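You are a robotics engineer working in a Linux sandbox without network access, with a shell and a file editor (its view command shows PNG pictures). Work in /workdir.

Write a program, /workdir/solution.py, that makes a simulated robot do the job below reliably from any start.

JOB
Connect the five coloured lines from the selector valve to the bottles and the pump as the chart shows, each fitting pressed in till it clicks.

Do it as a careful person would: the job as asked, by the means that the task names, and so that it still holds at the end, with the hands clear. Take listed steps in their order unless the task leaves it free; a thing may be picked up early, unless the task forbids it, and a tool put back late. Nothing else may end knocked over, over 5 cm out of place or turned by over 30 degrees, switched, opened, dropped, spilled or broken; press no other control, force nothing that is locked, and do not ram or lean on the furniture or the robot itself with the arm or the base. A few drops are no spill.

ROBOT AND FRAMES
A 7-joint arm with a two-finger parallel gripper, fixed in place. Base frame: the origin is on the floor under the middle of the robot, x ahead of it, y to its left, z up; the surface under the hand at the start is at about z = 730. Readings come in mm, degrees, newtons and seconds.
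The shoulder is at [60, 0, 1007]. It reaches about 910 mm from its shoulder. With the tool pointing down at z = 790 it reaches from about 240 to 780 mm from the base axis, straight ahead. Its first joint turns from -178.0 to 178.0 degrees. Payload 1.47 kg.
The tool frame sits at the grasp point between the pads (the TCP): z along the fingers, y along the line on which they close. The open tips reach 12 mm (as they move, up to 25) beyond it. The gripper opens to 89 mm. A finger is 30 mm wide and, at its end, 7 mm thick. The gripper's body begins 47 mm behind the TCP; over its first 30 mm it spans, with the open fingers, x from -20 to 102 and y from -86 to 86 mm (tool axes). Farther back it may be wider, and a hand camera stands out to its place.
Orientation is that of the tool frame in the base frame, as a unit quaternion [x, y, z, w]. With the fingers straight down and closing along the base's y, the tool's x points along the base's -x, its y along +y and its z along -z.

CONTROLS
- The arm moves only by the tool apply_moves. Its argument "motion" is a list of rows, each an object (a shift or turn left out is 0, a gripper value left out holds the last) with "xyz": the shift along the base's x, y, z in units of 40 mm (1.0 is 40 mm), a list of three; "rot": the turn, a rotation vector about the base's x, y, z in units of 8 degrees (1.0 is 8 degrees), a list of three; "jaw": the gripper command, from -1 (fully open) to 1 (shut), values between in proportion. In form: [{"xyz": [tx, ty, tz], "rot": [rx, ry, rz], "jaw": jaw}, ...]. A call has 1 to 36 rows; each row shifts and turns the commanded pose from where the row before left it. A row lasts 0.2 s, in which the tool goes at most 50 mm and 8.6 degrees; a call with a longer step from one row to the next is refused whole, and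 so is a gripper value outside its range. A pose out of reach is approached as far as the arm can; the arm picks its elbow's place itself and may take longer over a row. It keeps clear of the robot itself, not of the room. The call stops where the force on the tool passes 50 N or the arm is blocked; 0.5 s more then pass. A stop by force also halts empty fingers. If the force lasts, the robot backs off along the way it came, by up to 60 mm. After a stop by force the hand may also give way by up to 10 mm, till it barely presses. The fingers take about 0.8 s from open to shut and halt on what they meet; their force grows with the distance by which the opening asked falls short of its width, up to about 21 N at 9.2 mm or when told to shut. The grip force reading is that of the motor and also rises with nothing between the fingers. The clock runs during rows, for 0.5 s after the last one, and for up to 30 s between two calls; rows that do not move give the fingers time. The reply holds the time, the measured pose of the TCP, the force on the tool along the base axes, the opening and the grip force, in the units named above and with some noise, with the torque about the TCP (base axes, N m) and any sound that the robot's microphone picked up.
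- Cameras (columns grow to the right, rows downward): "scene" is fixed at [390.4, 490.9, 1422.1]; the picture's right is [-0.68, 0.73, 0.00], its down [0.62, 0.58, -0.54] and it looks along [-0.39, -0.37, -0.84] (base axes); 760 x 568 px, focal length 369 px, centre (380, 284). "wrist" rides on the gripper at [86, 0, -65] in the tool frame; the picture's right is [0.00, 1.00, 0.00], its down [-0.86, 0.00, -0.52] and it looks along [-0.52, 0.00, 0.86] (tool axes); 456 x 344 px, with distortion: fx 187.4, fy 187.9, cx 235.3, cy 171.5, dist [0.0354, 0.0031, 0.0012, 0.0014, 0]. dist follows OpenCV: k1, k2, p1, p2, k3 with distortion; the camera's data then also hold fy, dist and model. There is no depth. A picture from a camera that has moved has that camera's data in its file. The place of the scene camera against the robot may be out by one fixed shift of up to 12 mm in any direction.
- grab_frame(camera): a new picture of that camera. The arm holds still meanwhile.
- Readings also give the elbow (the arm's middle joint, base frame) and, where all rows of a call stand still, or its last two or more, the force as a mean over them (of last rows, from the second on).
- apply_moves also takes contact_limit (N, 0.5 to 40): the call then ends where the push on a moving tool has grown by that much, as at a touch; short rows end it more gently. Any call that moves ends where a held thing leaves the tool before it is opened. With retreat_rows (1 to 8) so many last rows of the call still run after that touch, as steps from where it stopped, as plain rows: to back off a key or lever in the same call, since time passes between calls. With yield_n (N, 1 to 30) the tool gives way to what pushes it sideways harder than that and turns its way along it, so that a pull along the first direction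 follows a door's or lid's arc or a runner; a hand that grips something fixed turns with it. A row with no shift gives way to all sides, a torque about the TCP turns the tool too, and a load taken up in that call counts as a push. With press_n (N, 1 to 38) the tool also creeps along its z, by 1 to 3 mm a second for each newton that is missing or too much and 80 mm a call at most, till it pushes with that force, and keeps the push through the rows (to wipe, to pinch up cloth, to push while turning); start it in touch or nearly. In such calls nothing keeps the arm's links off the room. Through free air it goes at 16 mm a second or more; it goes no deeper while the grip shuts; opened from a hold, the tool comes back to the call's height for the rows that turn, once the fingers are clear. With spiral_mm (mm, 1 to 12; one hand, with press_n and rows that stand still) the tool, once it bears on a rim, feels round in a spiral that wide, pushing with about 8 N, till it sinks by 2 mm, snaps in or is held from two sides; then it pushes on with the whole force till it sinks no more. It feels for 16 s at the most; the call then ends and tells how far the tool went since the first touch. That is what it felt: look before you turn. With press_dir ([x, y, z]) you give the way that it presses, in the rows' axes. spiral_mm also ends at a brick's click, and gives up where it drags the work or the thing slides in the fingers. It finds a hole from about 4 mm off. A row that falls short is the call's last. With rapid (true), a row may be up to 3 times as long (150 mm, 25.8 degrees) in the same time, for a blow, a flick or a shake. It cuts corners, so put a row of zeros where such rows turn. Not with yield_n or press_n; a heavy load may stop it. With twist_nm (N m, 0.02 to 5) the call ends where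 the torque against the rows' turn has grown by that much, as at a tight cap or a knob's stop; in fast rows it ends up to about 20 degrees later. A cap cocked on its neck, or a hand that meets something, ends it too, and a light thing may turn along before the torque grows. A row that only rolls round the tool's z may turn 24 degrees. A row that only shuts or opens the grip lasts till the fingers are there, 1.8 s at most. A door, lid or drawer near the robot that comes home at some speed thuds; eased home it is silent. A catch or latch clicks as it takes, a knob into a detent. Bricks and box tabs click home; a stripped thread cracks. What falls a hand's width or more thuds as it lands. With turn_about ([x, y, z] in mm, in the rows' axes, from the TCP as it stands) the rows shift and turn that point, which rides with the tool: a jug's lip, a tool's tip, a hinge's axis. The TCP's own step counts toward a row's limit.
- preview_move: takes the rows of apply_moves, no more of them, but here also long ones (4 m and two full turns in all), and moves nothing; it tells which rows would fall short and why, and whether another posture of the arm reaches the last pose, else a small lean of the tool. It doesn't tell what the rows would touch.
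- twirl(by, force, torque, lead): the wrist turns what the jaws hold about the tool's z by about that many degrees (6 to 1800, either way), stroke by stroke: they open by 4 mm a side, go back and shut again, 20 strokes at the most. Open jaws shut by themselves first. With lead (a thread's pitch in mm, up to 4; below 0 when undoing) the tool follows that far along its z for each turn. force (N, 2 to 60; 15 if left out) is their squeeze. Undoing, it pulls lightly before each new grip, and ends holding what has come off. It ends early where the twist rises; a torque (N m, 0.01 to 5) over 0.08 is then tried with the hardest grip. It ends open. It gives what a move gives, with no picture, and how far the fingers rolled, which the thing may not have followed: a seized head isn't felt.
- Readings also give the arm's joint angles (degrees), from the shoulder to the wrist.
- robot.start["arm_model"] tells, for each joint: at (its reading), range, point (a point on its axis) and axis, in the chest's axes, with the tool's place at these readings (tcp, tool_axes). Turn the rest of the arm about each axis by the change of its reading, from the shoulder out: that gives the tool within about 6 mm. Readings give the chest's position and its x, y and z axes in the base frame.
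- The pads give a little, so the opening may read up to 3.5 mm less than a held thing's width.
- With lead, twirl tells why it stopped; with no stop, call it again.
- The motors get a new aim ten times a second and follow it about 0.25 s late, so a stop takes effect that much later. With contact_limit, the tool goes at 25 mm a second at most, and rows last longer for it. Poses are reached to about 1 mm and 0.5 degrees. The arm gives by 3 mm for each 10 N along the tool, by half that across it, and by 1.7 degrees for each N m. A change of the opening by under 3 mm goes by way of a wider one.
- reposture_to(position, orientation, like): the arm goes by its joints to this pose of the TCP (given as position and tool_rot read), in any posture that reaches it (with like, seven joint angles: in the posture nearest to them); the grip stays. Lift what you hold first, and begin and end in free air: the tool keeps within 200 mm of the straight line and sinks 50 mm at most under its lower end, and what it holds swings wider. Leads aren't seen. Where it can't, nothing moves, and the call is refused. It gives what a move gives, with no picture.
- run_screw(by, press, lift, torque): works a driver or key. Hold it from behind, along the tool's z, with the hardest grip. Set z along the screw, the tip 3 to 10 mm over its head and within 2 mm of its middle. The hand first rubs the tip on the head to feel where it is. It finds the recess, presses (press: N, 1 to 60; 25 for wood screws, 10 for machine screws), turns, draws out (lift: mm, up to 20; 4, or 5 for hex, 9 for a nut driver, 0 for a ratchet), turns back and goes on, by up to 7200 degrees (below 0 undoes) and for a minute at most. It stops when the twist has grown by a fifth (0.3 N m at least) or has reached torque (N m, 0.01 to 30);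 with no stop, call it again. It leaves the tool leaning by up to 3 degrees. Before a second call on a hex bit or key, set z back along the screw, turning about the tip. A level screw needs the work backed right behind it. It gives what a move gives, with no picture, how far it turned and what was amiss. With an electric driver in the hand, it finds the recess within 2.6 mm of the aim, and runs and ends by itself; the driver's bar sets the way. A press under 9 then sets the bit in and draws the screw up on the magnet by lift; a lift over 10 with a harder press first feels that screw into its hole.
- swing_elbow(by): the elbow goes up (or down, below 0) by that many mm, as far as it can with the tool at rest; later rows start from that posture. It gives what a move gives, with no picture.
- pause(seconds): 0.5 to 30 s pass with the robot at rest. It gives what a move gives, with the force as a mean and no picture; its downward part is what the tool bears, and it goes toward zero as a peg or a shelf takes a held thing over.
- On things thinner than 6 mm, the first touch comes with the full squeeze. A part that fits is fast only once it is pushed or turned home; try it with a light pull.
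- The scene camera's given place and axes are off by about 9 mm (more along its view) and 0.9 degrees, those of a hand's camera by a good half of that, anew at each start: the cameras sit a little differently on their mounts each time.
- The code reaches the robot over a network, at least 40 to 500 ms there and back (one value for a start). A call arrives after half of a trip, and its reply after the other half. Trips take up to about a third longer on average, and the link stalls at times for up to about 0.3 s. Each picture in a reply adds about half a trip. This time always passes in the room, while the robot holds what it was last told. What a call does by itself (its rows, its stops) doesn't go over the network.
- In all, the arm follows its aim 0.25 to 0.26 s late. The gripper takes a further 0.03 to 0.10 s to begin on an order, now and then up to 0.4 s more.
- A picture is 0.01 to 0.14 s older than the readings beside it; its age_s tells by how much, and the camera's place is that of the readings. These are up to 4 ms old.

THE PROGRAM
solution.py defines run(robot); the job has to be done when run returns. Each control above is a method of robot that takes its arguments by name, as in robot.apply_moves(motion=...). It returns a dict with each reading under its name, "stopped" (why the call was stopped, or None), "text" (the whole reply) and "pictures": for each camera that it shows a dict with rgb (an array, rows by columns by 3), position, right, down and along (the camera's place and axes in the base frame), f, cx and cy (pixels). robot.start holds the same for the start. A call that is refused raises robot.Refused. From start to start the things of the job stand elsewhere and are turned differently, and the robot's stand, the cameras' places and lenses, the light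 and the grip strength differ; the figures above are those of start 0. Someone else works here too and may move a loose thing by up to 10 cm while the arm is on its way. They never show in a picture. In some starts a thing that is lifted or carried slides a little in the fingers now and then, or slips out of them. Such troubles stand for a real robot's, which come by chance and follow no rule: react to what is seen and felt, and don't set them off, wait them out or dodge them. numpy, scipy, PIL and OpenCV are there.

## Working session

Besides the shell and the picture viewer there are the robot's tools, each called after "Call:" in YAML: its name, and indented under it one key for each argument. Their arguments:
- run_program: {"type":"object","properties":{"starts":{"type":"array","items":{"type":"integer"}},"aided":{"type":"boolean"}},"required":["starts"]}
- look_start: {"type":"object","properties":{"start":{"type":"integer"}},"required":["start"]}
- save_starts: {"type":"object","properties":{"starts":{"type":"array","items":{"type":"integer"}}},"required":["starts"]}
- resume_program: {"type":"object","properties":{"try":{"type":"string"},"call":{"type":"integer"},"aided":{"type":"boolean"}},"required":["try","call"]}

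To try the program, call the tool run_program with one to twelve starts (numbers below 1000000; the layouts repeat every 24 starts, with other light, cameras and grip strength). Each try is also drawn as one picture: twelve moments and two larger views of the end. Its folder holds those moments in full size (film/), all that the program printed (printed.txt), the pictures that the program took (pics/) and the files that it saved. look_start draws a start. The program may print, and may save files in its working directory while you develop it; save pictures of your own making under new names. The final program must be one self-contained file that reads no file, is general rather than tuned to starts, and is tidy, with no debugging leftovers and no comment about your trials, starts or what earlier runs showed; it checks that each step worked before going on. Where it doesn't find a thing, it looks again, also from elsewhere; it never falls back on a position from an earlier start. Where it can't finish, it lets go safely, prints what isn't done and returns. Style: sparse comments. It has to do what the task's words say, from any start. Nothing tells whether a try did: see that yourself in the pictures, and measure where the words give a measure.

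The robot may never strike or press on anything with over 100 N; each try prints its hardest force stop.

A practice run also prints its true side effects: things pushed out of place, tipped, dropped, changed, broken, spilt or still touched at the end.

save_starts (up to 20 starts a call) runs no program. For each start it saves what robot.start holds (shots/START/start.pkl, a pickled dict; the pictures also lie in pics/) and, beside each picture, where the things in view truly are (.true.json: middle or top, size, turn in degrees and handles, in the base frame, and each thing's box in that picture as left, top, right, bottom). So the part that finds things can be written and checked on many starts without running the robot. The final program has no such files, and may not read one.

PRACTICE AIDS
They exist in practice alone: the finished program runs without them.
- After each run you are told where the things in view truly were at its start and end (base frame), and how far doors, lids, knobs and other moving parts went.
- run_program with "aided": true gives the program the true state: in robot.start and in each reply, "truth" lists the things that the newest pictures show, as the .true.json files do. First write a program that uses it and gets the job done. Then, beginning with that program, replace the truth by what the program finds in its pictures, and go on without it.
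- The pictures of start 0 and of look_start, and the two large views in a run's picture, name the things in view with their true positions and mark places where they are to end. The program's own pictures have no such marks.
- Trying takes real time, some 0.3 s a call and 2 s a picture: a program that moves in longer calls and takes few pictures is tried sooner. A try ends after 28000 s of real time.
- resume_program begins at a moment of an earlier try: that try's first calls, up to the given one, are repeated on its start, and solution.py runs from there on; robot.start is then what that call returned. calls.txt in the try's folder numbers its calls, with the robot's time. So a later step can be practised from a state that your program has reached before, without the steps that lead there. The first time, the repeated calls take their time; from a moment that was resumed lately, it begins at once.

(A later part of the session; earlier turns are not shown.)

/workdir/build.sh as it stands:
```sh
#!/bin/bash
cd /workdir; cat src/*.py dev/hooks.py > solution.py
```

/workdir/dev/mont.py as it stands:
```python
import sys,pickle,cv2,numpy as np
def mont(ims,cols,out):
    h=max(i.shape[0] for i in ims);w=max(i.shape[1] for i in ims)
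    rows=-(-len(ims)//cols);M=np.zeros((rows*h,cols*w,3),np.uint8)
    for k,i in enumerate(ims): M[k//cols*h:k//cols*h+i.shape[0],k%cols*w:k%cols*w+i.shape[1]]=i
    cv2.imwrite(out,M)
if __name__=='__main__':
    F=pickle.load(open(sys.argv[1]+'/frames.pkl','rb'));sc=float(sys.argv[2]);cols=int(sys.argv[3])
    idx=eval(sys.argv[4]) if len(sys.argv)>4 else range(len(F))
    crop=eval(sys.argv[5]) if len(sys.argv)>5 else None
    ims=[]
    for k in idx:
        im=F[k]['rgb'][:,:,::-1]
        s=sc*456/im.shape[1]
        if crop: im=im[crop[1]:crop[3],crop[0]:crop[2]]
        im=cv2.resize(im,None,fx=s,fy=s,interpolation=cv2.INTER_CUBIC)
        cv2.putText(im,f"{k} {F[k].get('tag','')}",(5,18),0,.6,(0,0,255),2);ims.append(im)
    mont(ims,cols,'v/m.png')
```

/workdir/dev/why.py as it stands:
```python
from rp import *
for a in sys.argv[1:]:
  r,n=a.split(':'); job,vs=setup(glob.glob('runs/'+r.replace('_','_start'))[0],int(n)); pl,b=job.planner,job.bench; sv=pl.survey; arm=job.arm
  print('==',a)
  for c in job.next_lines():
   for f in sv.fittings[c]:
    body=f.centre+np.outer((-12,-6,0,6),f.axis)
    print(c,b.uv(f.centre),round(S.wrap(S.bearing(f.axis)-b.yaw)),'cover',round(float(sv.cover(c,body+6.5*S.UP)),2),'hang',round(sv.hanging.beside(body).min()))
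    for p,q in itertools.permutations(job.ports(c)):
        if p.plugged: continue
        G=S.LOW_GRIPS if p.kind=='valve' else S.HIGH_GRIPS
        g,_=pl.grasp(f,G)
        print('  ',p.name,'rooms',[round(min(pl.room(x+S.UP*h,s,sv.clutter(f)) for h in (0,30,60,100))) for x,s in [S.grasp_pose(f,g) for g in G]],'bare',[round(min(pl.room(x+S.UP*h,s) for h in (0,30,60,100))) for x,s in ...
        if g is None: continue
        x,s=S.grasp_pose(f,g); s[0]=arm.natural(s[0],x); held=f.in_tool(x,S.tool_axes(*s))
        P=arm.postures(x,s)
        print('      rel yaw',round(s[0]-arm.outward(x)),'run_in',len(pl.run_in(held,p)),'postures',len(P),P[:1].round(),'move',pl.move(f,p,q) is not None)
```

```bash
cd /workdir && cat src/60_lines.py src/70_bench.py; cat dev/sel.py dev/fake.py dev/hooks.py
```

```text
@dataclass(eq=False)
class Fitting:
    """The middle of a fitting's body, and its axis toward the nose."""
    colour: str
    centre: np.ndarray
    axis: np.ndarray
    quality: float = 0.0

    @property
    def tip(self):
        return self.centre + self.axis * (BODY / 2 + NOSE)

    @property
    def tail(self):
        return self.centre - self.axis * (BODY / 2 + CONE)

    @property
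    def dip(self):
        return float(np.degrees(np.arcsin(-self.axis[2])))

    def in_tool(self, position, axes):
        return Fitting(self.colour, (self.centre - position) @ axes, self.axis @ axes)

    def outline(self, view, pixels):
        """Signed distances of pixels from the coloured part and from the nose."""
        side = unit(np.cross(self.axis, UP))
        angles = np.radians(np.arange(0, 360, 15))
        circle = np.outer(np.cos(angles), side) + np.outer(np.sin(angles), np.cross(side, self.axis))
        end = -BODY / 2 - CONE
        rims = np.array([(BODY / 2, NOSE_R), (BODY / 2 + NOSE, NOSE_R), (-BODY / 2, 6.0), (BODY / 2, 6.0),
                         (-BODY / 2, 5.5), (end, 2.9), (end, TUBE_R), (end - 20, TUBE_R)])
        # The underside is in shadow, so the colour shows a little high.
        drawn = view.project(self.centre + UP + rims[:, :1, None] * self.axis + rims[:, 1:, None] * circle)
        angles = angles + np.radians(bearing((drawn[3] - drawn[2]).mean(0)))
        normals = np.array([np.cos(angles), np.sin(angles)])
        support = (drawn.reshape(4, -1, 2) @ normals).max(1)
        distance = ((pixels @ normals)[:, None] - support).max(2)
        return distance[:, 1:].min(1), distance[:, 0]


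class Patch:
    """The pixels of a view around a fitting."""

    def __init__(self, view, fitting, blocks):
        self.view = view
        scale = view.focal[0] / max((fitting.centre - view.pose()[0]) @ view.pose()[1][:, 2], 60)
        reach = int(32 * scale)
        pixels = np.mgrid[-reach:reach + 1, -reach:reach + 1].reshape(2, -1).T + view.project(fitting.centre).astype(int)
        near = np.minimum(*fitting.outline(view, pixels)) < 2 + 4 * scale
        behind = view.project(fitting.tail - np.outer((0, 16), fitting.axis))
        near &= np.linalg.norm(pixels - behind[0], axis=1) < np.linalg.norm(pixels - behind[1], axis=1)
        clear = sample(view.unblocked(blocks), pixels) > 0
        self.usable = (near & clear).sum() > max(0.8 * near.sum(), 60)
        self.pixels = pixels[near & clear]
        self.values = sample(view.tint(fitting.colour), self.pixels)

    def misfit(self, fitting, blur):
        """What is left of the tint after taking out the fitting's silhouette, as a share of the whole."""
        body, nose = (0.5 - 0.5 * np.tanh(d / blur) for d in fitting.outline(self.view, self.pixels))
        shape = body + nose * (1 - body) * {"yellow": 0.3, "white": 0.15}.get(fitting.colour, 0)
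        strength = max(shape @ self.values / (shape @ shape + 1e-6), 0.35)
        return (self.values - strength * shape) / (np.linalg.norm(self.values) + 0.1)


def fit_fitting(guess, views, blocks):
    """Moves a fitting until its silhouette matches the views; its quality tells how well it does."""
    def posed(x):
        return Fitting(guess.colour, x[:3], heading(x[3]) * np.cos(np.radians(x[4])) - UP * np.sin(np.radians(x[4])))

    def misfit(x):
        dip = np.radians(x[4])
        resting = TABLE + max(BODY_R * np.cos(dip) + BODY / 2 * abs(np.sin(dip)), (BODY / 2 + NOSE) * np.sin(dip) + 2)
        prior = [(x[2] - resting) / 30, x[4] / 300, (x[5] - 1.2) / 6]
        return np.concatenate([patch.misfit(posed(x), x[5]) for patch in patches] + [prior])

    x = np.array([*guess.centre, bearing(guess.axis), guess.dip, 1.3])
    for last in (False, False, True):
        patches = [patch for patch in (Patch(view, posed(x), blocks) for view in views) if patch.usable]
        if last or not patches:
            break
        x = x + least_squares(lambda step: misfit(x + step), np.zeros(6), x_scale=(2, 2, 2, 8, 8, 0.2), ftol=1e-3, max_nfev=12).x
    fitting = posed(x)
    fitting.quality = 1 - float(np.median([np.linalg.norm(patch.misfit(fitting, x[5])) for patch in patches] or [1]))
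    return fitting


def trace_tube(views, colour, start, direction, length):
    """Follows a tube through the views; each row holds a point on it and how plainly that shows."""
    bends = np.array([np.zeros(3)] + [size * heading(a) for size in (0.12, 0.3) for a in range(0, 360, 45)])
    paths, ways, total = np.array([[[*start, 1.0]]]), direction[None], np.zeros(1)
    for _ in range(int(length / STRIDE)):
        side = unit(np.cross(ways, (0.02, 0.01, 1.0)))
        ways = unit(ways[:, None] + bends[:, :1] * side[:, None] + bends[:, 1:2] * np.cross(ways, side)[:, None])
        points = paths[:, -1:, :3] + STRIDE * ways
        shown = np.sort([np.log(0.06 + sample(view.ridges(colour), view.project(points), UNSEEN)) for view in views], 0)
        plain = np.minimum(shown.mean(0), shown[-2]) - 0.15 * np.maximum(TABLE - points[..., 2], 0)
        total = (total[:, None] + plain - 3 * (bends ** 2).sum(1)).ravel()
        steps = np.dstack([points, np.exp(plain) - 0.06]).reshape(-1, 4)
        order = np.argsort(-total)[:600]
        keep = order[np.sort(np.unique((steps[order, :3] // 1.5) @ (1e8, 1e4, 1), return_index=True)[1])[:100]]
        paths = np.concatenate([paths[keep // len(bends)], steps[keep, None]], 1)
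        ways, total = ways.reshape(-1, 3)[keep], total[keep]
    return paths[0, 1:]


class Survey:
    """The fittings that lie on the table and their tubes, from several views."""

    def __init__(self, views, bench, free_ends):
        self.views, self.blocks = views, bench.blocks
        self.floor = bench.place(*np.mgrid[-320:100:5, -360:360:5][..., None])
        self.hanging = Cloud([self.carve(colour, 17)[0] for colour in COLOURS if colour not in free_ends])
        self.fittings, self.tubes = {}, {}
        plans = [Plan(view, bench.place(-130, 0, BODY_R), 420, 1.6, blocks=self.blocks) for view in views]
        for colour, count in free_ends.items():
            guesses = self.guesses(colour, plans)
            found = [fit_fitting(guess, views, self.blocks) for guess in guesses[:count + 1]]
            self.fittings[colour] = []
            for fitting in sorted(found, key=lambda f: -f.quality):
                new = all(apart(fitting.centre, other.centre) > 12 for other in self.fittings[colour])
                if new and fitting.quality > 0.55 and fitting.centre[2] > TABLE + BODY_R / 2:
                    self.fittings[colour].append(fitting)
            ends = self.fittings[colour] = self.fittings[colour][:count]
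            traces = [trace_tube(views, colour, end.tail, -end.axis, TUBE / max(len(ends), 1)) for end in ends or guesses[:1]]
            self.tubes[colour] = np.vstack([np.zeros((0, 3))] + [plain_part(trace)[:, :3] for trace in traces])

    def carve(self, colour, lowest):
        """Points above that height at which the views agree on a stretch of tube, and how plainly it shows there."""
        white = colour == "white"
        images = [np.where(view.unblocked(self.blocks if white else ()), cv2.dilate(view.ridges(colour), None), np.nan)
                  for view in self.views]
        heights, layers = np.arange(lowest, 200, 5), []
        for height in heights:
            points = self.floor + height * UP
            shown = np.array([sample(image, view.project(points), np.nan) for image, view in zip(images, self.views)])
            votes = (shown > 0.25).sum(0)
            agreed = (votes >= 2 + white) & (votes > 0.7 * np.isfinite(shown).sum(0))
            agreed[agreed] = np.min([block.distance(points[agreed]) for block in self.blocks], 0) > 8
            layers.append(agreed * np.nansum(shown, 0))
        plain = np.dstack(layers)
        pieces = ndimage.label(ndimage.binary_dilation(plain), np.ones((3, 3, 3)))[0]
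        lengths = np.array([0] + [max(pieces[box].shape[:2]) for box in ndimage.find_objects(pieces)])
        i, j, k = np.nonzero(plain * (lengths[pieces] > 9))
        return self.floor[i, j] + np.outer(heights[k], UP), plain[i, j, k]

    def whole_tube(self, colour):
        """A tube traced both ways from where it shows best."""
        points, shown = self.carve(colour, 2)
        if len(points) < 10:
            raise Trouble("it is nowhere to be seen")
        tubes = []
        for _ in range(5):
            seed = points[shown.argmax()]
            distance = np.linalg.norm(points - seed, axis=1)
            along = np.linalg.svd(points[distance < 25] - seed)[2][0]
            back, forth = (plain_part(trace_tube(self.views, colour, seed, way, TUBE + STUB)) for way in (-along, along))
            tube = np.vstack([back[::-1], [*seed, 0], forth])
            tubes += [tube[first:first + int((TUBE + STUB) / STRIDE)] for first in range(len(back) + 1)]
            shown = shown * (distance > 50)
        return max(tubes, key=lambda tube: (tube[:, 3] - 0.17).sum() + apart(tube[0], tube[-1]) / 40)[:, :3]

    def guesses(self, colour, plans):
        """Thick places of that colour with a tube leading off, the likeliest first."""
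        plan, seen = plans[0], np.array([plan.seen for plan in plans])
        layers = np.sqrt([plan.redraw(view.tint(colour)) for plan, view in zip(plans, self.views)])
        tint = ((layers * seen).sum(0) / seen.sum(0).clip(1, None)).astype(np.float32) ** 2
        offsets = plan.points[:41, :41] - plan.points[20, 20]
        yaws, scores = range(0, 180, 15), []
        for yaw in yaws:
            along, across = np.abs(offsets @ heading(yaw)), np.abs(offsets @ heading(yaw + 90))
            body = (along < 12) & (across < 6)
            around = (along < 24) & (across < 13) & ~body
            scores.append(cv2.filter2D(tint, -1, body / body.sum() - 1.5 * around / around.sum()))
        scores, guesses = np.dstack(scores), []
        for index in peaks(scores.max(2), 0.1, 15, 14):
            centre, along = plan.points[index], heading(yaws[scores[index].argmax()])
            plain = [np.percentile(trace_tube(self.views, colour, centre + 16 * way, way, 66)[2:, 3], 35) for way in (-along, along)]
            if max(plain) > 0.17:
                axis = along if plain[0] > plain[1] else -along
                guesses.append(Fitting(colour, centre + 2 * axis, axis, scores[index].max()))
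        return guesses

    def others(self, colour):
        """Points on the tubes of the other colours, where they are down on the table."""
        points = np.vstack([np.zeros((1, 3))] + [tube for c, tube in self.tubes.items() if c != colour])
        return points[points[:, 2] < TABLE + 22]

    def clutter(self, fitting):
        """The hanging tubes and the other fittings, as obstacles."""
        return [self.hanging] + [Block(f.centre, f.centre[2] + BODY_R, 4.5, (15, 0), bearing(f.axis))
                                 for ends in self.fittings.values() for f in ends if f is not fitting]

    def cover(self, colour, points):
        """How strongly another line's colour shows on top of these points."""
        def shown(c):
            return np.median([sample(view.tint(c), view.project(points)) for view in self.views], 0)

        return max((shown(other) - shown(colour)).max(initial=0) for other in self.tubes)


def plain_part(trace):
    """A traced tube up to where it fades."""
    return trace[:np.argmax(np.cumsum(np.append(0, np.minimum(trace[:, 3], 0.3) - 0.15)))]


class Bench:
    """What stands on the bench, found by looking."""

    def __init__(self, arm, camera):
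        self.arm, self.camera = arm, camera
        self.sightings = []
        self.ports = self.seek_valve()
        self.valve_ports = list(self.ports)
        spoke = bearing(self.ports[0].point - self.valve)
        self.calibrate()
        self.yaw = wrap(self.ports[0].yaw + bearing(self.ports[0].point - self.valve) - spoke)
        self.seek_single_ports(self.seek_chart())
        self.blocks = self.obstacles()
        arm.blocks = list(self.blocks)

    @property
    def valve(self):
        return np.mean([port.point for port in self.valve_ports], 0)

    def place(self, ahead, left, height=0.0):
        """A point given from the valve's foot, along the bench's axes."""
        return at_height(self.valve + ahead * heading(self.yaw) + left * heading(self.yaw + 90), TABLE + height)

    def seek_valve(self):
        arm, level = self.arm, TABLE + PORT_HEIGHT["valve"]
        yaws = arm.outward(arm.position) + np.array([0, -30, 30, -60, -15, 15, 60, -90])
        for view in self.camera.tour((at_height(arm.kinematics.shoulder + 540 * heading(y), level), 400, y, 31)
                                     for y in yaws):
            guesses = [g for g in find_valve(view) if find_valve_ports(view, g, 0.1)]
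            dbg('valve?', guesses)
            for guess in guesses:
                for close in self.camera.tour([(guess, 215, arm.outward(guess), 31)]):
                    points = find_valve_ports(close, guess, 0.3)
                    ports = read_valve(close, points) if points else []
                    if ports:
                        self.sight(close, ports)
                        return ports
        raise Trouble("the selector valve was not found")

    def sight(self, view, ports, offset=0.0):
        seen = []
        for port in ports:
            point = locate_port(view, port.kind, port.point + offset, 8)
            if point is not None:
                self.sightings.append((view, port, view.project(point)))
                seen.append(port)
        return seen

    def calibrate(self):
        """Views the valve from several sides, which pins down both it and the camera's mount."""
        good, outward = 0, self.arm.outward(self.valve)
        sides = ((235, 75, 12), (330, 0, 25), (235, -85, 12), (240, 0, 68), (240, 35, 45), (240, -35, 45), (220, 0, 15))
        for view in self.camera.tour((self.valve, far, outward + swing, pitch) for far, swing, pitch in sides):
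            points = find_valve_ports(view, self.valve, 0.2)
            if points and len(self.sight(view, self.ports, np.mean(points, 0) - self.valve)) >= 3:
                good += 1
                scatter = adjust(self.camera, self.ports, self.sightings)
                dbg('calib', len(self.sightings), round(scatter, 3), self.camera.mount - self.camera.nominal, self.valve, round(apart(self.valve, self.ports[0].point), 2))
                if good >= 4 and scatter < 0.5:
                    return
        raise Trouble("the valve's ports could not be measured")

    def seek_chart(self):
        """Gives each valve port its colour; returns, for each colour, a picture of its other port's name."""
        spots = ((190, -110), (200, -180), (260, -90), (140, -110), (200, -10), (320, -90), (200, -290), (200, 120))
        points = [self.place(*spot, 30) for spot in spots]
        for view in self.camera.tour((point, 380, self.arm.outward(point), 79) for point in points):
            rows = read_chart(view)
            if rows:
                for port in self.valve_ports:
                    port.colour = next(colour for colour, number, _ in rows if number == port.name)
                return {colour: word for colour, _, word in rows}
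        raise Trouble("the chart could not be read")

    def seek_single_ports(self, words):
        spots = ((-110, 0), (-110, -170), (-110, 170), (-220, -100), (-220, 100), (-30, 0))
        for view in self.camera.tour((self.place(*spot, 60), 370, self.yaw, 31) for spot in spots):
            self.sight(view, self.ports)
            for port in sorted(find_single_ports(view, self.valve), key=lambda p: p.point @ heading(self.yaw + 90)):
                new = min(apart(port.point, known.point) for known in self.ports) > 30
                if new and (port.point - self.valve) @ heading(self.yaw) < 50 and len(self.ports) < 2 * len(words):
                    self.inspect(port, view, words)
            if len(self.ports) == 2 * len(words):
                scatter = adjust(self.camera, self.ports, self.sightings)
                dbg('calib', len(self.sightings), round(scatter, 3), self.camera.mount - self.camera.nominal, self.valve, round(apart(self.valve, self.ports[0].point), 2))
                dbg([(p.colour, ((p.point - self.valve) @ turn(self.yaw * UP)).round(1).tolist()) for p in self.ports[5:]])
                return
        raise Trouble("the bottles and the pump were not all found")

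    def inspect(self, port, view, words):
        """Measures a port from close by, and keeps it if the chart names its label."""
        yaw = self.arm.outward(port.point)
        for close in self.camera.tour([(port.point - 25 * heading(yaw), 175, yaw, 31)]):
            point = locate_port(close, port.kind, port.point, 12)
            if point is None:
                dbg('false port', port)
                return
            port.point, port.yaw, port.name = point, self.yaw, port.kind
            match, port.colour = max((label_likeness(close, port, word), colour) for colour, word in words.items())
            dbg('label', port.kind, port.colour, round(match, 2))
            if match > 0.72 and sum(known.colour == port.colour for known in self.ports) < 2:
                self.ports.append(port)
                self.sight(view, [port])
                self.sight(close, self.ports)

    def obstacles(self):
        ahead, valve = heading(self.yaw), self.valve
        blocks = [Block(valve, valve[2], 50), Block(valve, TABLE + 36, 0, (56, 56), self.yaw)]
        for port in self.ports:
            point, top = port.point, port.point[2]
            if port.kind == "pump":
                blocks += [Block(point, top, 0, (13, 17), self.yaw),
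                           Block(point + 51 * ahead, top, 0, (40, 29), self.yaw)]
            elif port.kind == "bottle":
                blocks += [Block(point, top, 28), Block(point + 32 * ahead, top, 0, (7, 9), self.yaw),
                           Block(point, TABLE + 6, 0, (40, 37), self.yaw)]
        return blocks


import sys,pickle,cv2,numpy as np
from mont import mont
# usage: sel.py steps scale cols crop run...
steps=sys.argv[1].split(',');sc=float(sys.argv[2]);cols=int(sys.argv[3]);crop=eval(sys.argv[4]);ims=[]
for r in sys.argv[5:]:
    F=pickle.load(open(r+'/frames.pkl','rb'))
    for k,f in enumerate(F):
        if f['info'].get('step') in steps or str(k) in steps:
            im=f['rgb'][:,:,::-1]
            if crop: im=im[crop[1]:crop[3],crop[0]:crop[2]]
            im=cv2.resize(im,None,fx=sc,fy=sc,interpolation=cv2.INTER_CUBIC)
            cv2.putText(im,f"s{r.split('start')[-1]}:{k} {f['info'].get('step','')} {f['info'].get('port','')}",(3,14),0,.5,(0,0,255),2);ims.append(im)
mont(ims,cols,'v/m.png')
from off import *
import json
class Fake:
    class Refused(Exception): pass
    def __init__(s,n):
        s.start=pickle.load(open(f'/workdir/shots/{n}/start.pkl','rb')); s.r=dict(s.start); s.log=[]
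    def reposture_to(s,position,orientation,like):
        s.r.update({'position':position,'tool_rot':orientation,'joint angles':like}); s.log.append(np.array(like)); return s.r
    def apply_moves(s,motion,**k):
        for m in motion:
            s.r['position']=np.array(s.r['position'])+40*np.array(m.get('xyz',(0,0,0)))
            s.r['tool_rot']=(S.Rotation.from_rotvec(8*np.array(m.get('rot',(0,0,0))),degrees=True)*S.Rotation.from_quat(s.r['tool_rot'])).as_quat()
        return s.r
def bench(valve):
    b=S.Bench.__new__(S.Bench); b.yaw=45.; a,l=S.heading(45),S.heading(135); v=np.array([*valve[:2],790.])
    b.valve_ports=[S.Port('valve',v+38*S.heading(45+72*(2-k)),45,str(k+1)) for k in range(5)]
    b.ports=b.valve_ports+[S.Port(k,S.at_height(v+u*a+w*l,z),45,n) for k,u,w,z,n in (('pump',-42,-112,830,'PUMP'),('bottle',-6,-198,840,'BUFFER'),('bottle',-101,-266,840,'WASTE'),('bottle',4,120,840,'DMF'),('bottle',4,205,840,'WATER'))]
    return b


# ---- development hooks ----
import pickle as _pickle, time as _time, traceback as _tb, sys as _sys
np.set_printoptions(precision=2, suppress=True, linewidth=160)
_LOG = dict(views=[], notes=[], calls=0, clock=0)
_OUT = open('dbg.txt', 'w')
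def dbg(*a): print(f"[{_LOG['calls']} {_LOG['clock']:.0f}s v{len(_LOG['views'])-1}]", *a, file=_OUT, flush=True)
class _Spy:
    def __init__(s, r): s._r = r; s.start = r.start; s.Refused = r.Refused; s.truth = r.start.get('truth')
    def __getattr__(s, n):
        f = getattr(s._r, n)
        def g(**k):
            try: r = f(**k)
            except s._r.Refused as e:
                dbg('REFUSED', n, e); raise
            _LOG['calls'] += 1; _LOG['clock'] = r.get('clock', _LOG['clock'])
            if n == 'grab_frame': s.truth = r.get('truth')
            if r.get('heard'): dbg('heard', r['heard'])
            if r.get('stopped') and 'as much as was asked' not in r['stopped']: dbg('stopped', n, r['stopped'])
            if n == 'reposture_to' and np.abs(np.array(r['joint angles']) - k['like']).max() > 12: dbg('posture', np.array(k['like']).round(), r['joint angles'])
            if 'position' in r: _LOG['notes'].append((_LOG['calls'], n, r['clock'], r['position'], r.get('mean force', r['wrist_force']), r['opening'], r['joint angles'], r['moment']))
            return r
        return g
_vinit = View.__init__
def _vi(self, camera, picture):
    _vinit(self, camera, picture)
    fr = _sys._getframe(1); names = []
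    while fr and len(names) < 4: names.append(fr.f_code.co_name); fr = fr.f_back
    tag = [n for n in names if n not in ('look', 'look_at', '__init__')]
    self.truth = getattr(camera.arm.robot, 'truth', None)
    _LOG['views'].append(dict(picture, p=self.tcp, R=self.tool, opening=self.opening, truth=self.truth, tag=(tag or [''])[0], call=_LOG['calls'], info=dict(_LOG.get('info', {}))))
    _LOG['camera'] = camera
View.__init__ = _vi
_run = run
def run(robot):
    t = _time.time()
    try: _run(_Spy(robot))
    except Exception: _tb.print_exc(file=_sys.stdout)
    finally:
        cam = _LOG.pop('camera', None)
        for v in _LOG['views']: v['mount'] = cam.mount; v['nominal'] = cam.nominal
        _pickle.dump(_LOG['views'], open('frames.pkl', 'wb')); _pickle.dump({k: v for k, v in _LOG.items() if k != 'views'}, open('log.pkl', 'wb'))
        dbg('real time', round(_time.time() - t), 'cpu', round(_time.process_time()), 'MB', _res.getrusage(0).ru_maxrss // 1000)
def info(**k): _LOG.setdefault('info', {}).update(k)
def uvof(b): return lambda p: ((np.array(p) - at_height(b.valve, TABLE)) @ turn(b.yaw * UP)).round().astype(int).tolist()
def report(job, lines, moves, move):
    b = job.bench; uv = lambda p: ((np.array(p) - at_height(b.valve, TABLE)) @ turn(b.yaw * UP)).round().astype(int).tolist()
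    s = job.planner.survey
    dbg('seen', {c: [(uv(f.centre), round(wrap(bearing(f.axis) - b.yaw)), round(f.dip), round(f.quality, 2)) for f in s.fittings[c]] for c in lines})
    if len(moves) > 1: dbg('costs', [(m.fitting.colour[0], uv(m.fitting.centre)[1], m.port.name, round(m.cost)) for m in moves if m], 'cover', {c: round(float(s.cover(c, s.tubes[c])), 2) for c in lines})
    if move:
        info(port=move.port.name)
        dbg('MOVE', move.fitting.colour, move.port.name, 'grip', move.grip, 'hi', uv(move.stops[1][0]), 'via', uv(move.stops[2][0]), 'front', uv(move.stops[3][0]), 'yaw', round(move.stops[-1][1][0] - b.yaw))
import os as _os, re as _re, resource as _res
_N = int((_re.findall(r'start(\d+)', _os.getcwd()) or [0])[0])
if 2000 <= _N < 3000:
    # forced faults: drops while carrying, and wrong in-hand poses
    _rng = np.random.default_rng(_N); _plug = Hand.plug; _leg = Arm.leg; _pick = Hand.pick; _st = dict(n=0, drop=None)
    _when = dict(zip(_rng.choice(11, 3, replace=False), ('drop', 'drop', 'slide')))
    def _pk(self, f, g, later=()):
        _st['drop'] = None; _pick(self, f, g, later); kind = _when.get(_st['n']); _st['n'] += 1
        if kind == 'drop': _st['drop'] = int(_rng.integers(0, len(self.arm.route(later[:-1], later[-1:])) or 1))
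        if kind == 'slide':
            d = _rng.uniform(-1, 1, 3) * (4, 0, 9); dbg('TROUBLE forced slide', d); self.held = Fitting(self.held.colour, self.held.centre + d, self.held.axis)
    def _lg(self, *a):
        if _st['drop'] is not None:
            _st['drop'] -= 1
            if _st['drop'] < 0:
                _st['drop'] = None; dbg('TROUBLE forced drop at', self.position, self.stance); self.jaws(40); self.robot.pause(seconds=1); self.jaws(0)
        return _leg(self, *a)
    Hand.pick = _pk; Arm.leg = _lg
```

```bash
cd /workdir && ./build.sh && cd /workdir && python3 dev/why.py 029_3118:7 029_3118:8; python3 dev/sel.py 65,66,67,73,128,138 1.3 3 None runs/029_start3118
```

```text
== 029_3118:7
blue [-84.6 185.5   8.7] -117 cover 0.0 hang 551
   1 rooms [-8, -8, -11, -6] bare [-8, -8, -11, -6] None
== 029_3118:8
blue [-84.4 185.8   8.4] -116 cover 0.0 hang 113
   1 rooms [-9, -9, -11, -6] bare [-9, -9, -11, -6] None
```

View /workdir/v/m.png

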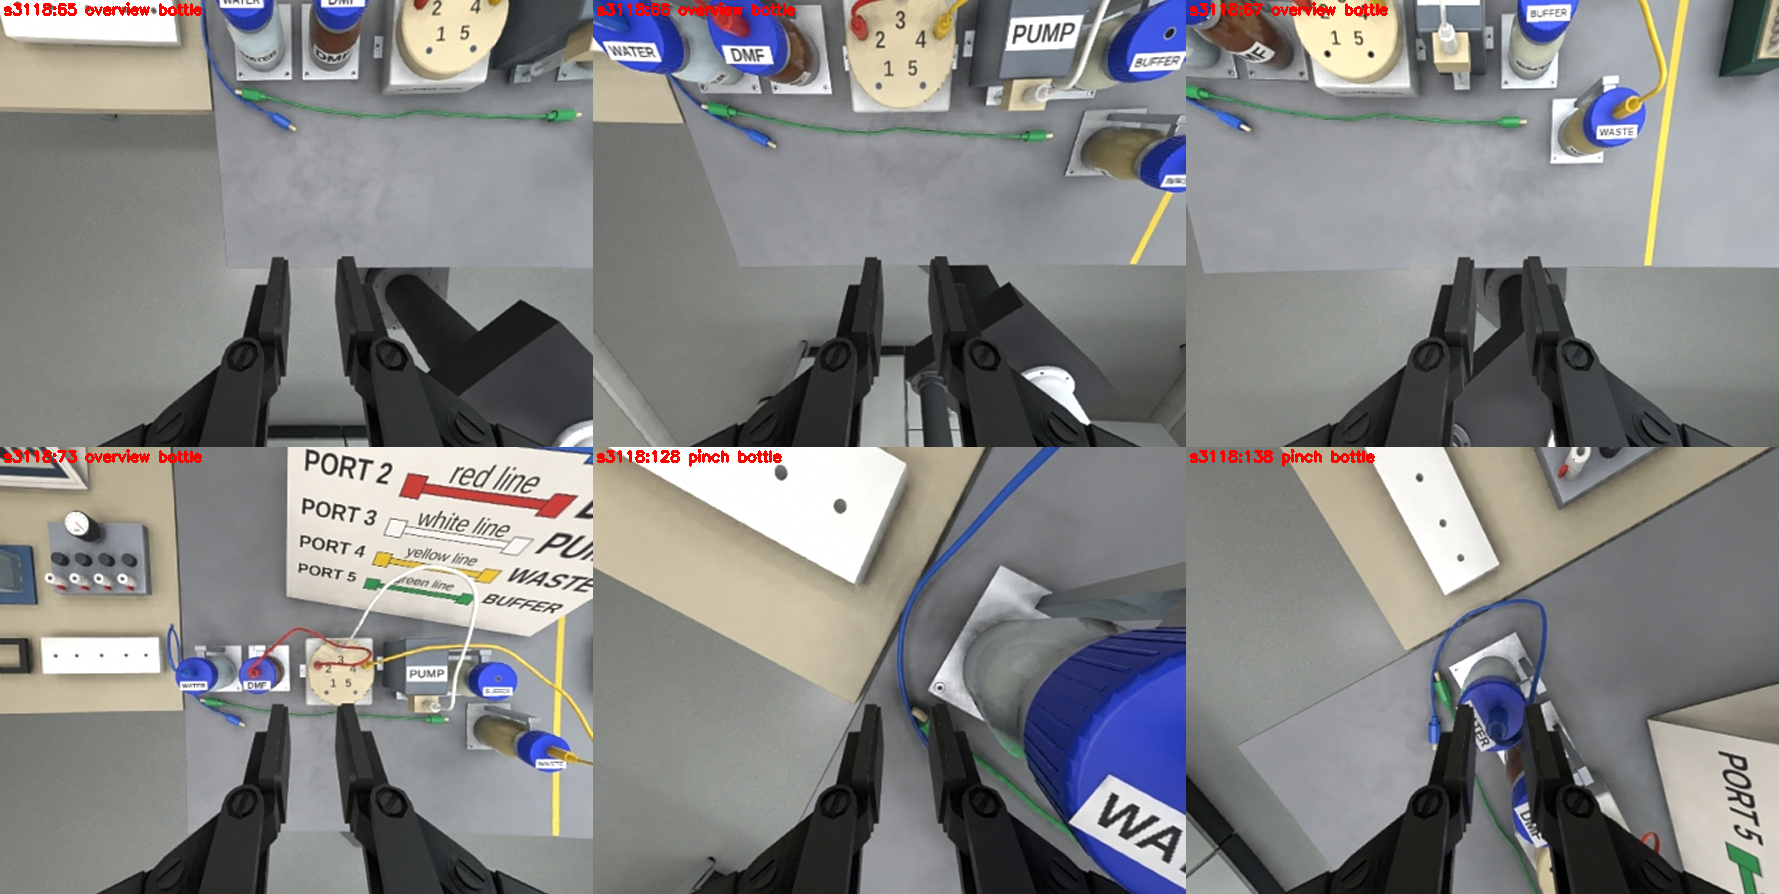

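```bash
cd /workdir && cat dev/ed.py && cat final.py && cat src/30_view.py | sed -n 1,150p
```

```text
def sub(p,*prs):
    p='/workdir/'+p; s=open(p).read()
    for a,b in zip(prs[::2],prs[1::2]):
        assert a in s,a
        s=s.replace(a,b)
    open(p,'w').write(s)
def cut(p,a,b,new):
    p='/workdir/'+p; s=open(p).read(); i=s.index(a); j=s.index(b,i) if b else len(s)
    open(p,'w').write(s[:i]+new+s[j:])
import glob,re
s=''.join(open(f).read() for f in sorted(glob.glob('/workdir/src/*.py')))
s=s.replace('except Trouble as e:','except Trouble:')
s=''.join(l for l in s.splitlines(True) if not re.match(r'\s*(dbg\(|info\(|report\(|trace = \[\]|trace\.append)',l))
assert not re.search(r'dbg|_LOG|\binfo\(|report\(',s)
compile(s,'s','exec'); open('/workdir/solution.py','w').write(s.rstrip()+'\n')
class Camera:
    """The hand camera. Its mount is a shift from the TCP and a turn, both in its own stated axes."""

    def __init__(self, arm):
        self.arm = arm
        picture = arm.robot.start["pictures"]["wrist"]
        stated = np.column_stack([picture[k] for k in ("right", "down", "along")])
        self.nominal = np.concatenate([(picture["position"] - arm.position) @ stated, np.zeros(3)])
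        self.mount = self.nominal.copy()
        self.place = (picture["position"] - arm.position) @ arm.axes
        self.sight = picture["along"] @ arm.axes

    def look(self):
        self.arm.note(self.arm.robot.pause(seconds=0.5))
        return View(self, self.arm.robot.grab_frame(camera="wrist")["pictures"]["wrist"])

    def look_at(self, point, distance, yaw, pitch):
        position = point - tool_axes(yaw, pitch) @ (self.place + self.sight * distance)
        self.arm.travel(position, (yaw, pitch, 0.0))
        return self.look()

    def tour(self, aims):
        """Views for those aims of look_at that the arm can reach."""
        for aim in aims:
            try:
                view = self.look_at(*aim)
            except Trouble as e:
                dbg('tour', aim, e)
                continue
            yield view


class View:
    """A white-balanced picture of the hand camera, with the pose that it was taken from."""

    def __init__(self, camera, picture):
        self.camera = camera
        self.tcp, self.tool, self.opening = camera.arm.position, camera.arm.axes, camera.arm.opening
        self.stated = np.column_stack([picture[k] for k in ("right", "down", "along")])
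        self.focal = np.array([picture["f"], picture.get("fy", picture["f"])])
        self.middle = np.array([picture["cx"], picture["cy"]])
        self.dist = np.array(picture.get("dist", np.zeros(5)), float)
        rgb = np.asarray(picture["rgb"], np.float32)
        lit = rgb[(rgb.min(2) > 45) & (rgb.max(2) < 245)]
        cast = lit / lit.mean(1, keepdims=True)
        grey = np.abs(cast - 1).max(1) < 0.12
        self.rgb = rgb / np.median(cast[grey], axis=0) if grey.sum() > 500 else rgb
        self.tints, self.thin = {}, {}

    def tint(self, colour):
        """For each pixel, about 1 where it has a line's colour and 0 where it has not."""
        if colour not in self.tints:
            if colour == "white":
                light = self.rgb.min(2)
                around = cv2.medianBlur(light.clip(0, 255).astype(np.uint8), 45).astype(np.float32)
                tint = (light - around) / np.minimum(0.8 * around, 250 - around).clip(40, None)
            else:
                chroma = self.rgb - self.rgb.mean(2, keepdims=True)
                paint = PAINT[colour] - np.mean(PAINT[colour])
                astray = np.linalg.norm(np.cross(chroma, unit(paint)), axis=2)
                tint = (chroma @ unit(paint) - 1.5 * np.maximum(astray - 6, 0)) / np.linalg.norm(paint)
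            self.tints[colour] = tint.clip(0, 1.2).astype(np.float32)
        return self.tints[colour]

    def ridges(self, colour):
        """The thin parts of a tint."""
        if colour not in self.thin:
            tint = cv2.GaussianBlur(self.tint(colour), (0, 0), 0.8)
            broad = cv2.morphologyEx(tint, cv2.MORPH_OPEN, np.ones((11, 11), np.uint8))
            self.thin[colour] = np.where(self.unblocked() > 0, tint - broad + UNSEEN * broad, UNSEEN)
        return self.thin[colour]

    def pose(self, mount=None):
        mount = self.camera.mount if mount is None else mount
        return self.tcp + self.stated @ mount[:3], self.stated @ turn(mount[3:])

    def project(self, points, mount=None):
        origin, axes = self.pose(mount)
        local = (points - origin) @ axes
        x, y = np.moveaxis(local[..., :2] / np.maximum(local[..., 2:], 1.0), -1, 0).clip(-4, 4)
        k1, k2, p1, p2, k3 = self.dist
        r2 = x * x + y * y
        gain = 1 + r2 * (k1 + r2 * (k2 + r2 * k3))
        bent = [x * gain + 2 * p1 * x * y + p2 * (r2 + 2 * x * x),
                y * gain + 2 * p2 * x * y + p1 * (r2 + 2 * y * y)]
        return np.stack(bent, -1) * self.focal + self.middle

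    def rays(self, pixels):
        """Where the pixels' rays meet the plane one unit before the camera."""
        return cv2.undistortPoints(((np.array(pixels) - self.middle) / self.focal)[:, None], np.eye(3), self.dist)[:, 0]

    def unblocked(self, blocks=()):
        """Mask of the pixels that neither the hand nor the blocks cover."""
        mask = np.ones(self.rgb.shape[:2], np.uint8)
        inner, reach = self.opening / 2 - 1, FINGER_TIP + 1 - 12 * (self.opening / WIDE) ** 3
        boxes = [((-25, 25), (-52, 52), (-60, -44))]
        for s in (-1, 1):
            boxes += [((-16, 16), (s * inner, s * (inner + 14)), (-25, reach)),
                      ((-16, 16), (s * inner * 0.6, s * (inner + 24)), (-48, -12)),
                      ((-8, 8), (s * inner, s * (inner + 50)), (-55, -25))]
        solids = [self.tcp + np.array(list(itertools.product(*box))) @ self.tool.T for box in boxes]
        for corners in solids + [block.corners() for block in blocks]:
            cv2.fillConvexPoly(mask, cv2.convexHull(self.project(corners).round().astype(np.int32)), 0)
        return mask


class Plan:
    """A view redrawn as seen from above, on the level plane through centre; yaw points up in it."""

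    def __init__(self, view, centre, reach, step, yaw=0.0, blocks=()):
        ticks = np.arange(-round(reach / step), round(reach / step) + 1) * step
        self.step, self.yaw = step, yaw
        self.points = centre - ticks[:, None, None] * heading(yaw) + ticks[None, :, None] * heading(yaw - 90)
        self.radius = np.hypot(*np.meshgrid(ticks, ticks))
        self.pixels = view.project(self.points).astype(np.float32)
        self.rgb = self.redraw(view.rgb)
        self.seen = cv2.remap(view.unblocked(blocks), self.pixels, None, cv2.INTER_NEAREST) > 0

    def redraw(self, image):
        return cv2.remap(image, self.pixels, None, cv2.INTER_LINEAR, borderMode=cv2.BORDER_REPLICATE)

    def ring(self, inner, outer):
        ticks = np.arange(-int(outer / self.step), int(outer / self.step) + 1) * self.step
        radius = np.hypot(*np.meshgrid(ticks, ticks))
        return ((radius >= inner) & (radius <= outer)).astype(np.uint8)

    def ring_mean(self, image, inner, outer):
        kernel = self.ring(inner, outer)
        return cv2.filter2D(image.astype(np.float32), -1, kernel / kernel.sum())


def peaks(score, least, spacing, most=8):
    """Indices of the local maxima of a score, best first, so many cells apart."""
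    score, found = score.copy(), []
    while score.max() > least and len(found) < most:
        index = np.unravel_index(score.argmax(), score.shape)
        found.append(index)
        cv2.circle(score, index[::-1], spacing, least - 1, -1)
    return found


def sample(image, pixels, outside=0):
    return ndimage.map_coordinates(image, np.moveaxis(pixels, -1, 0)[::-1], order=1, cval=outside)
```

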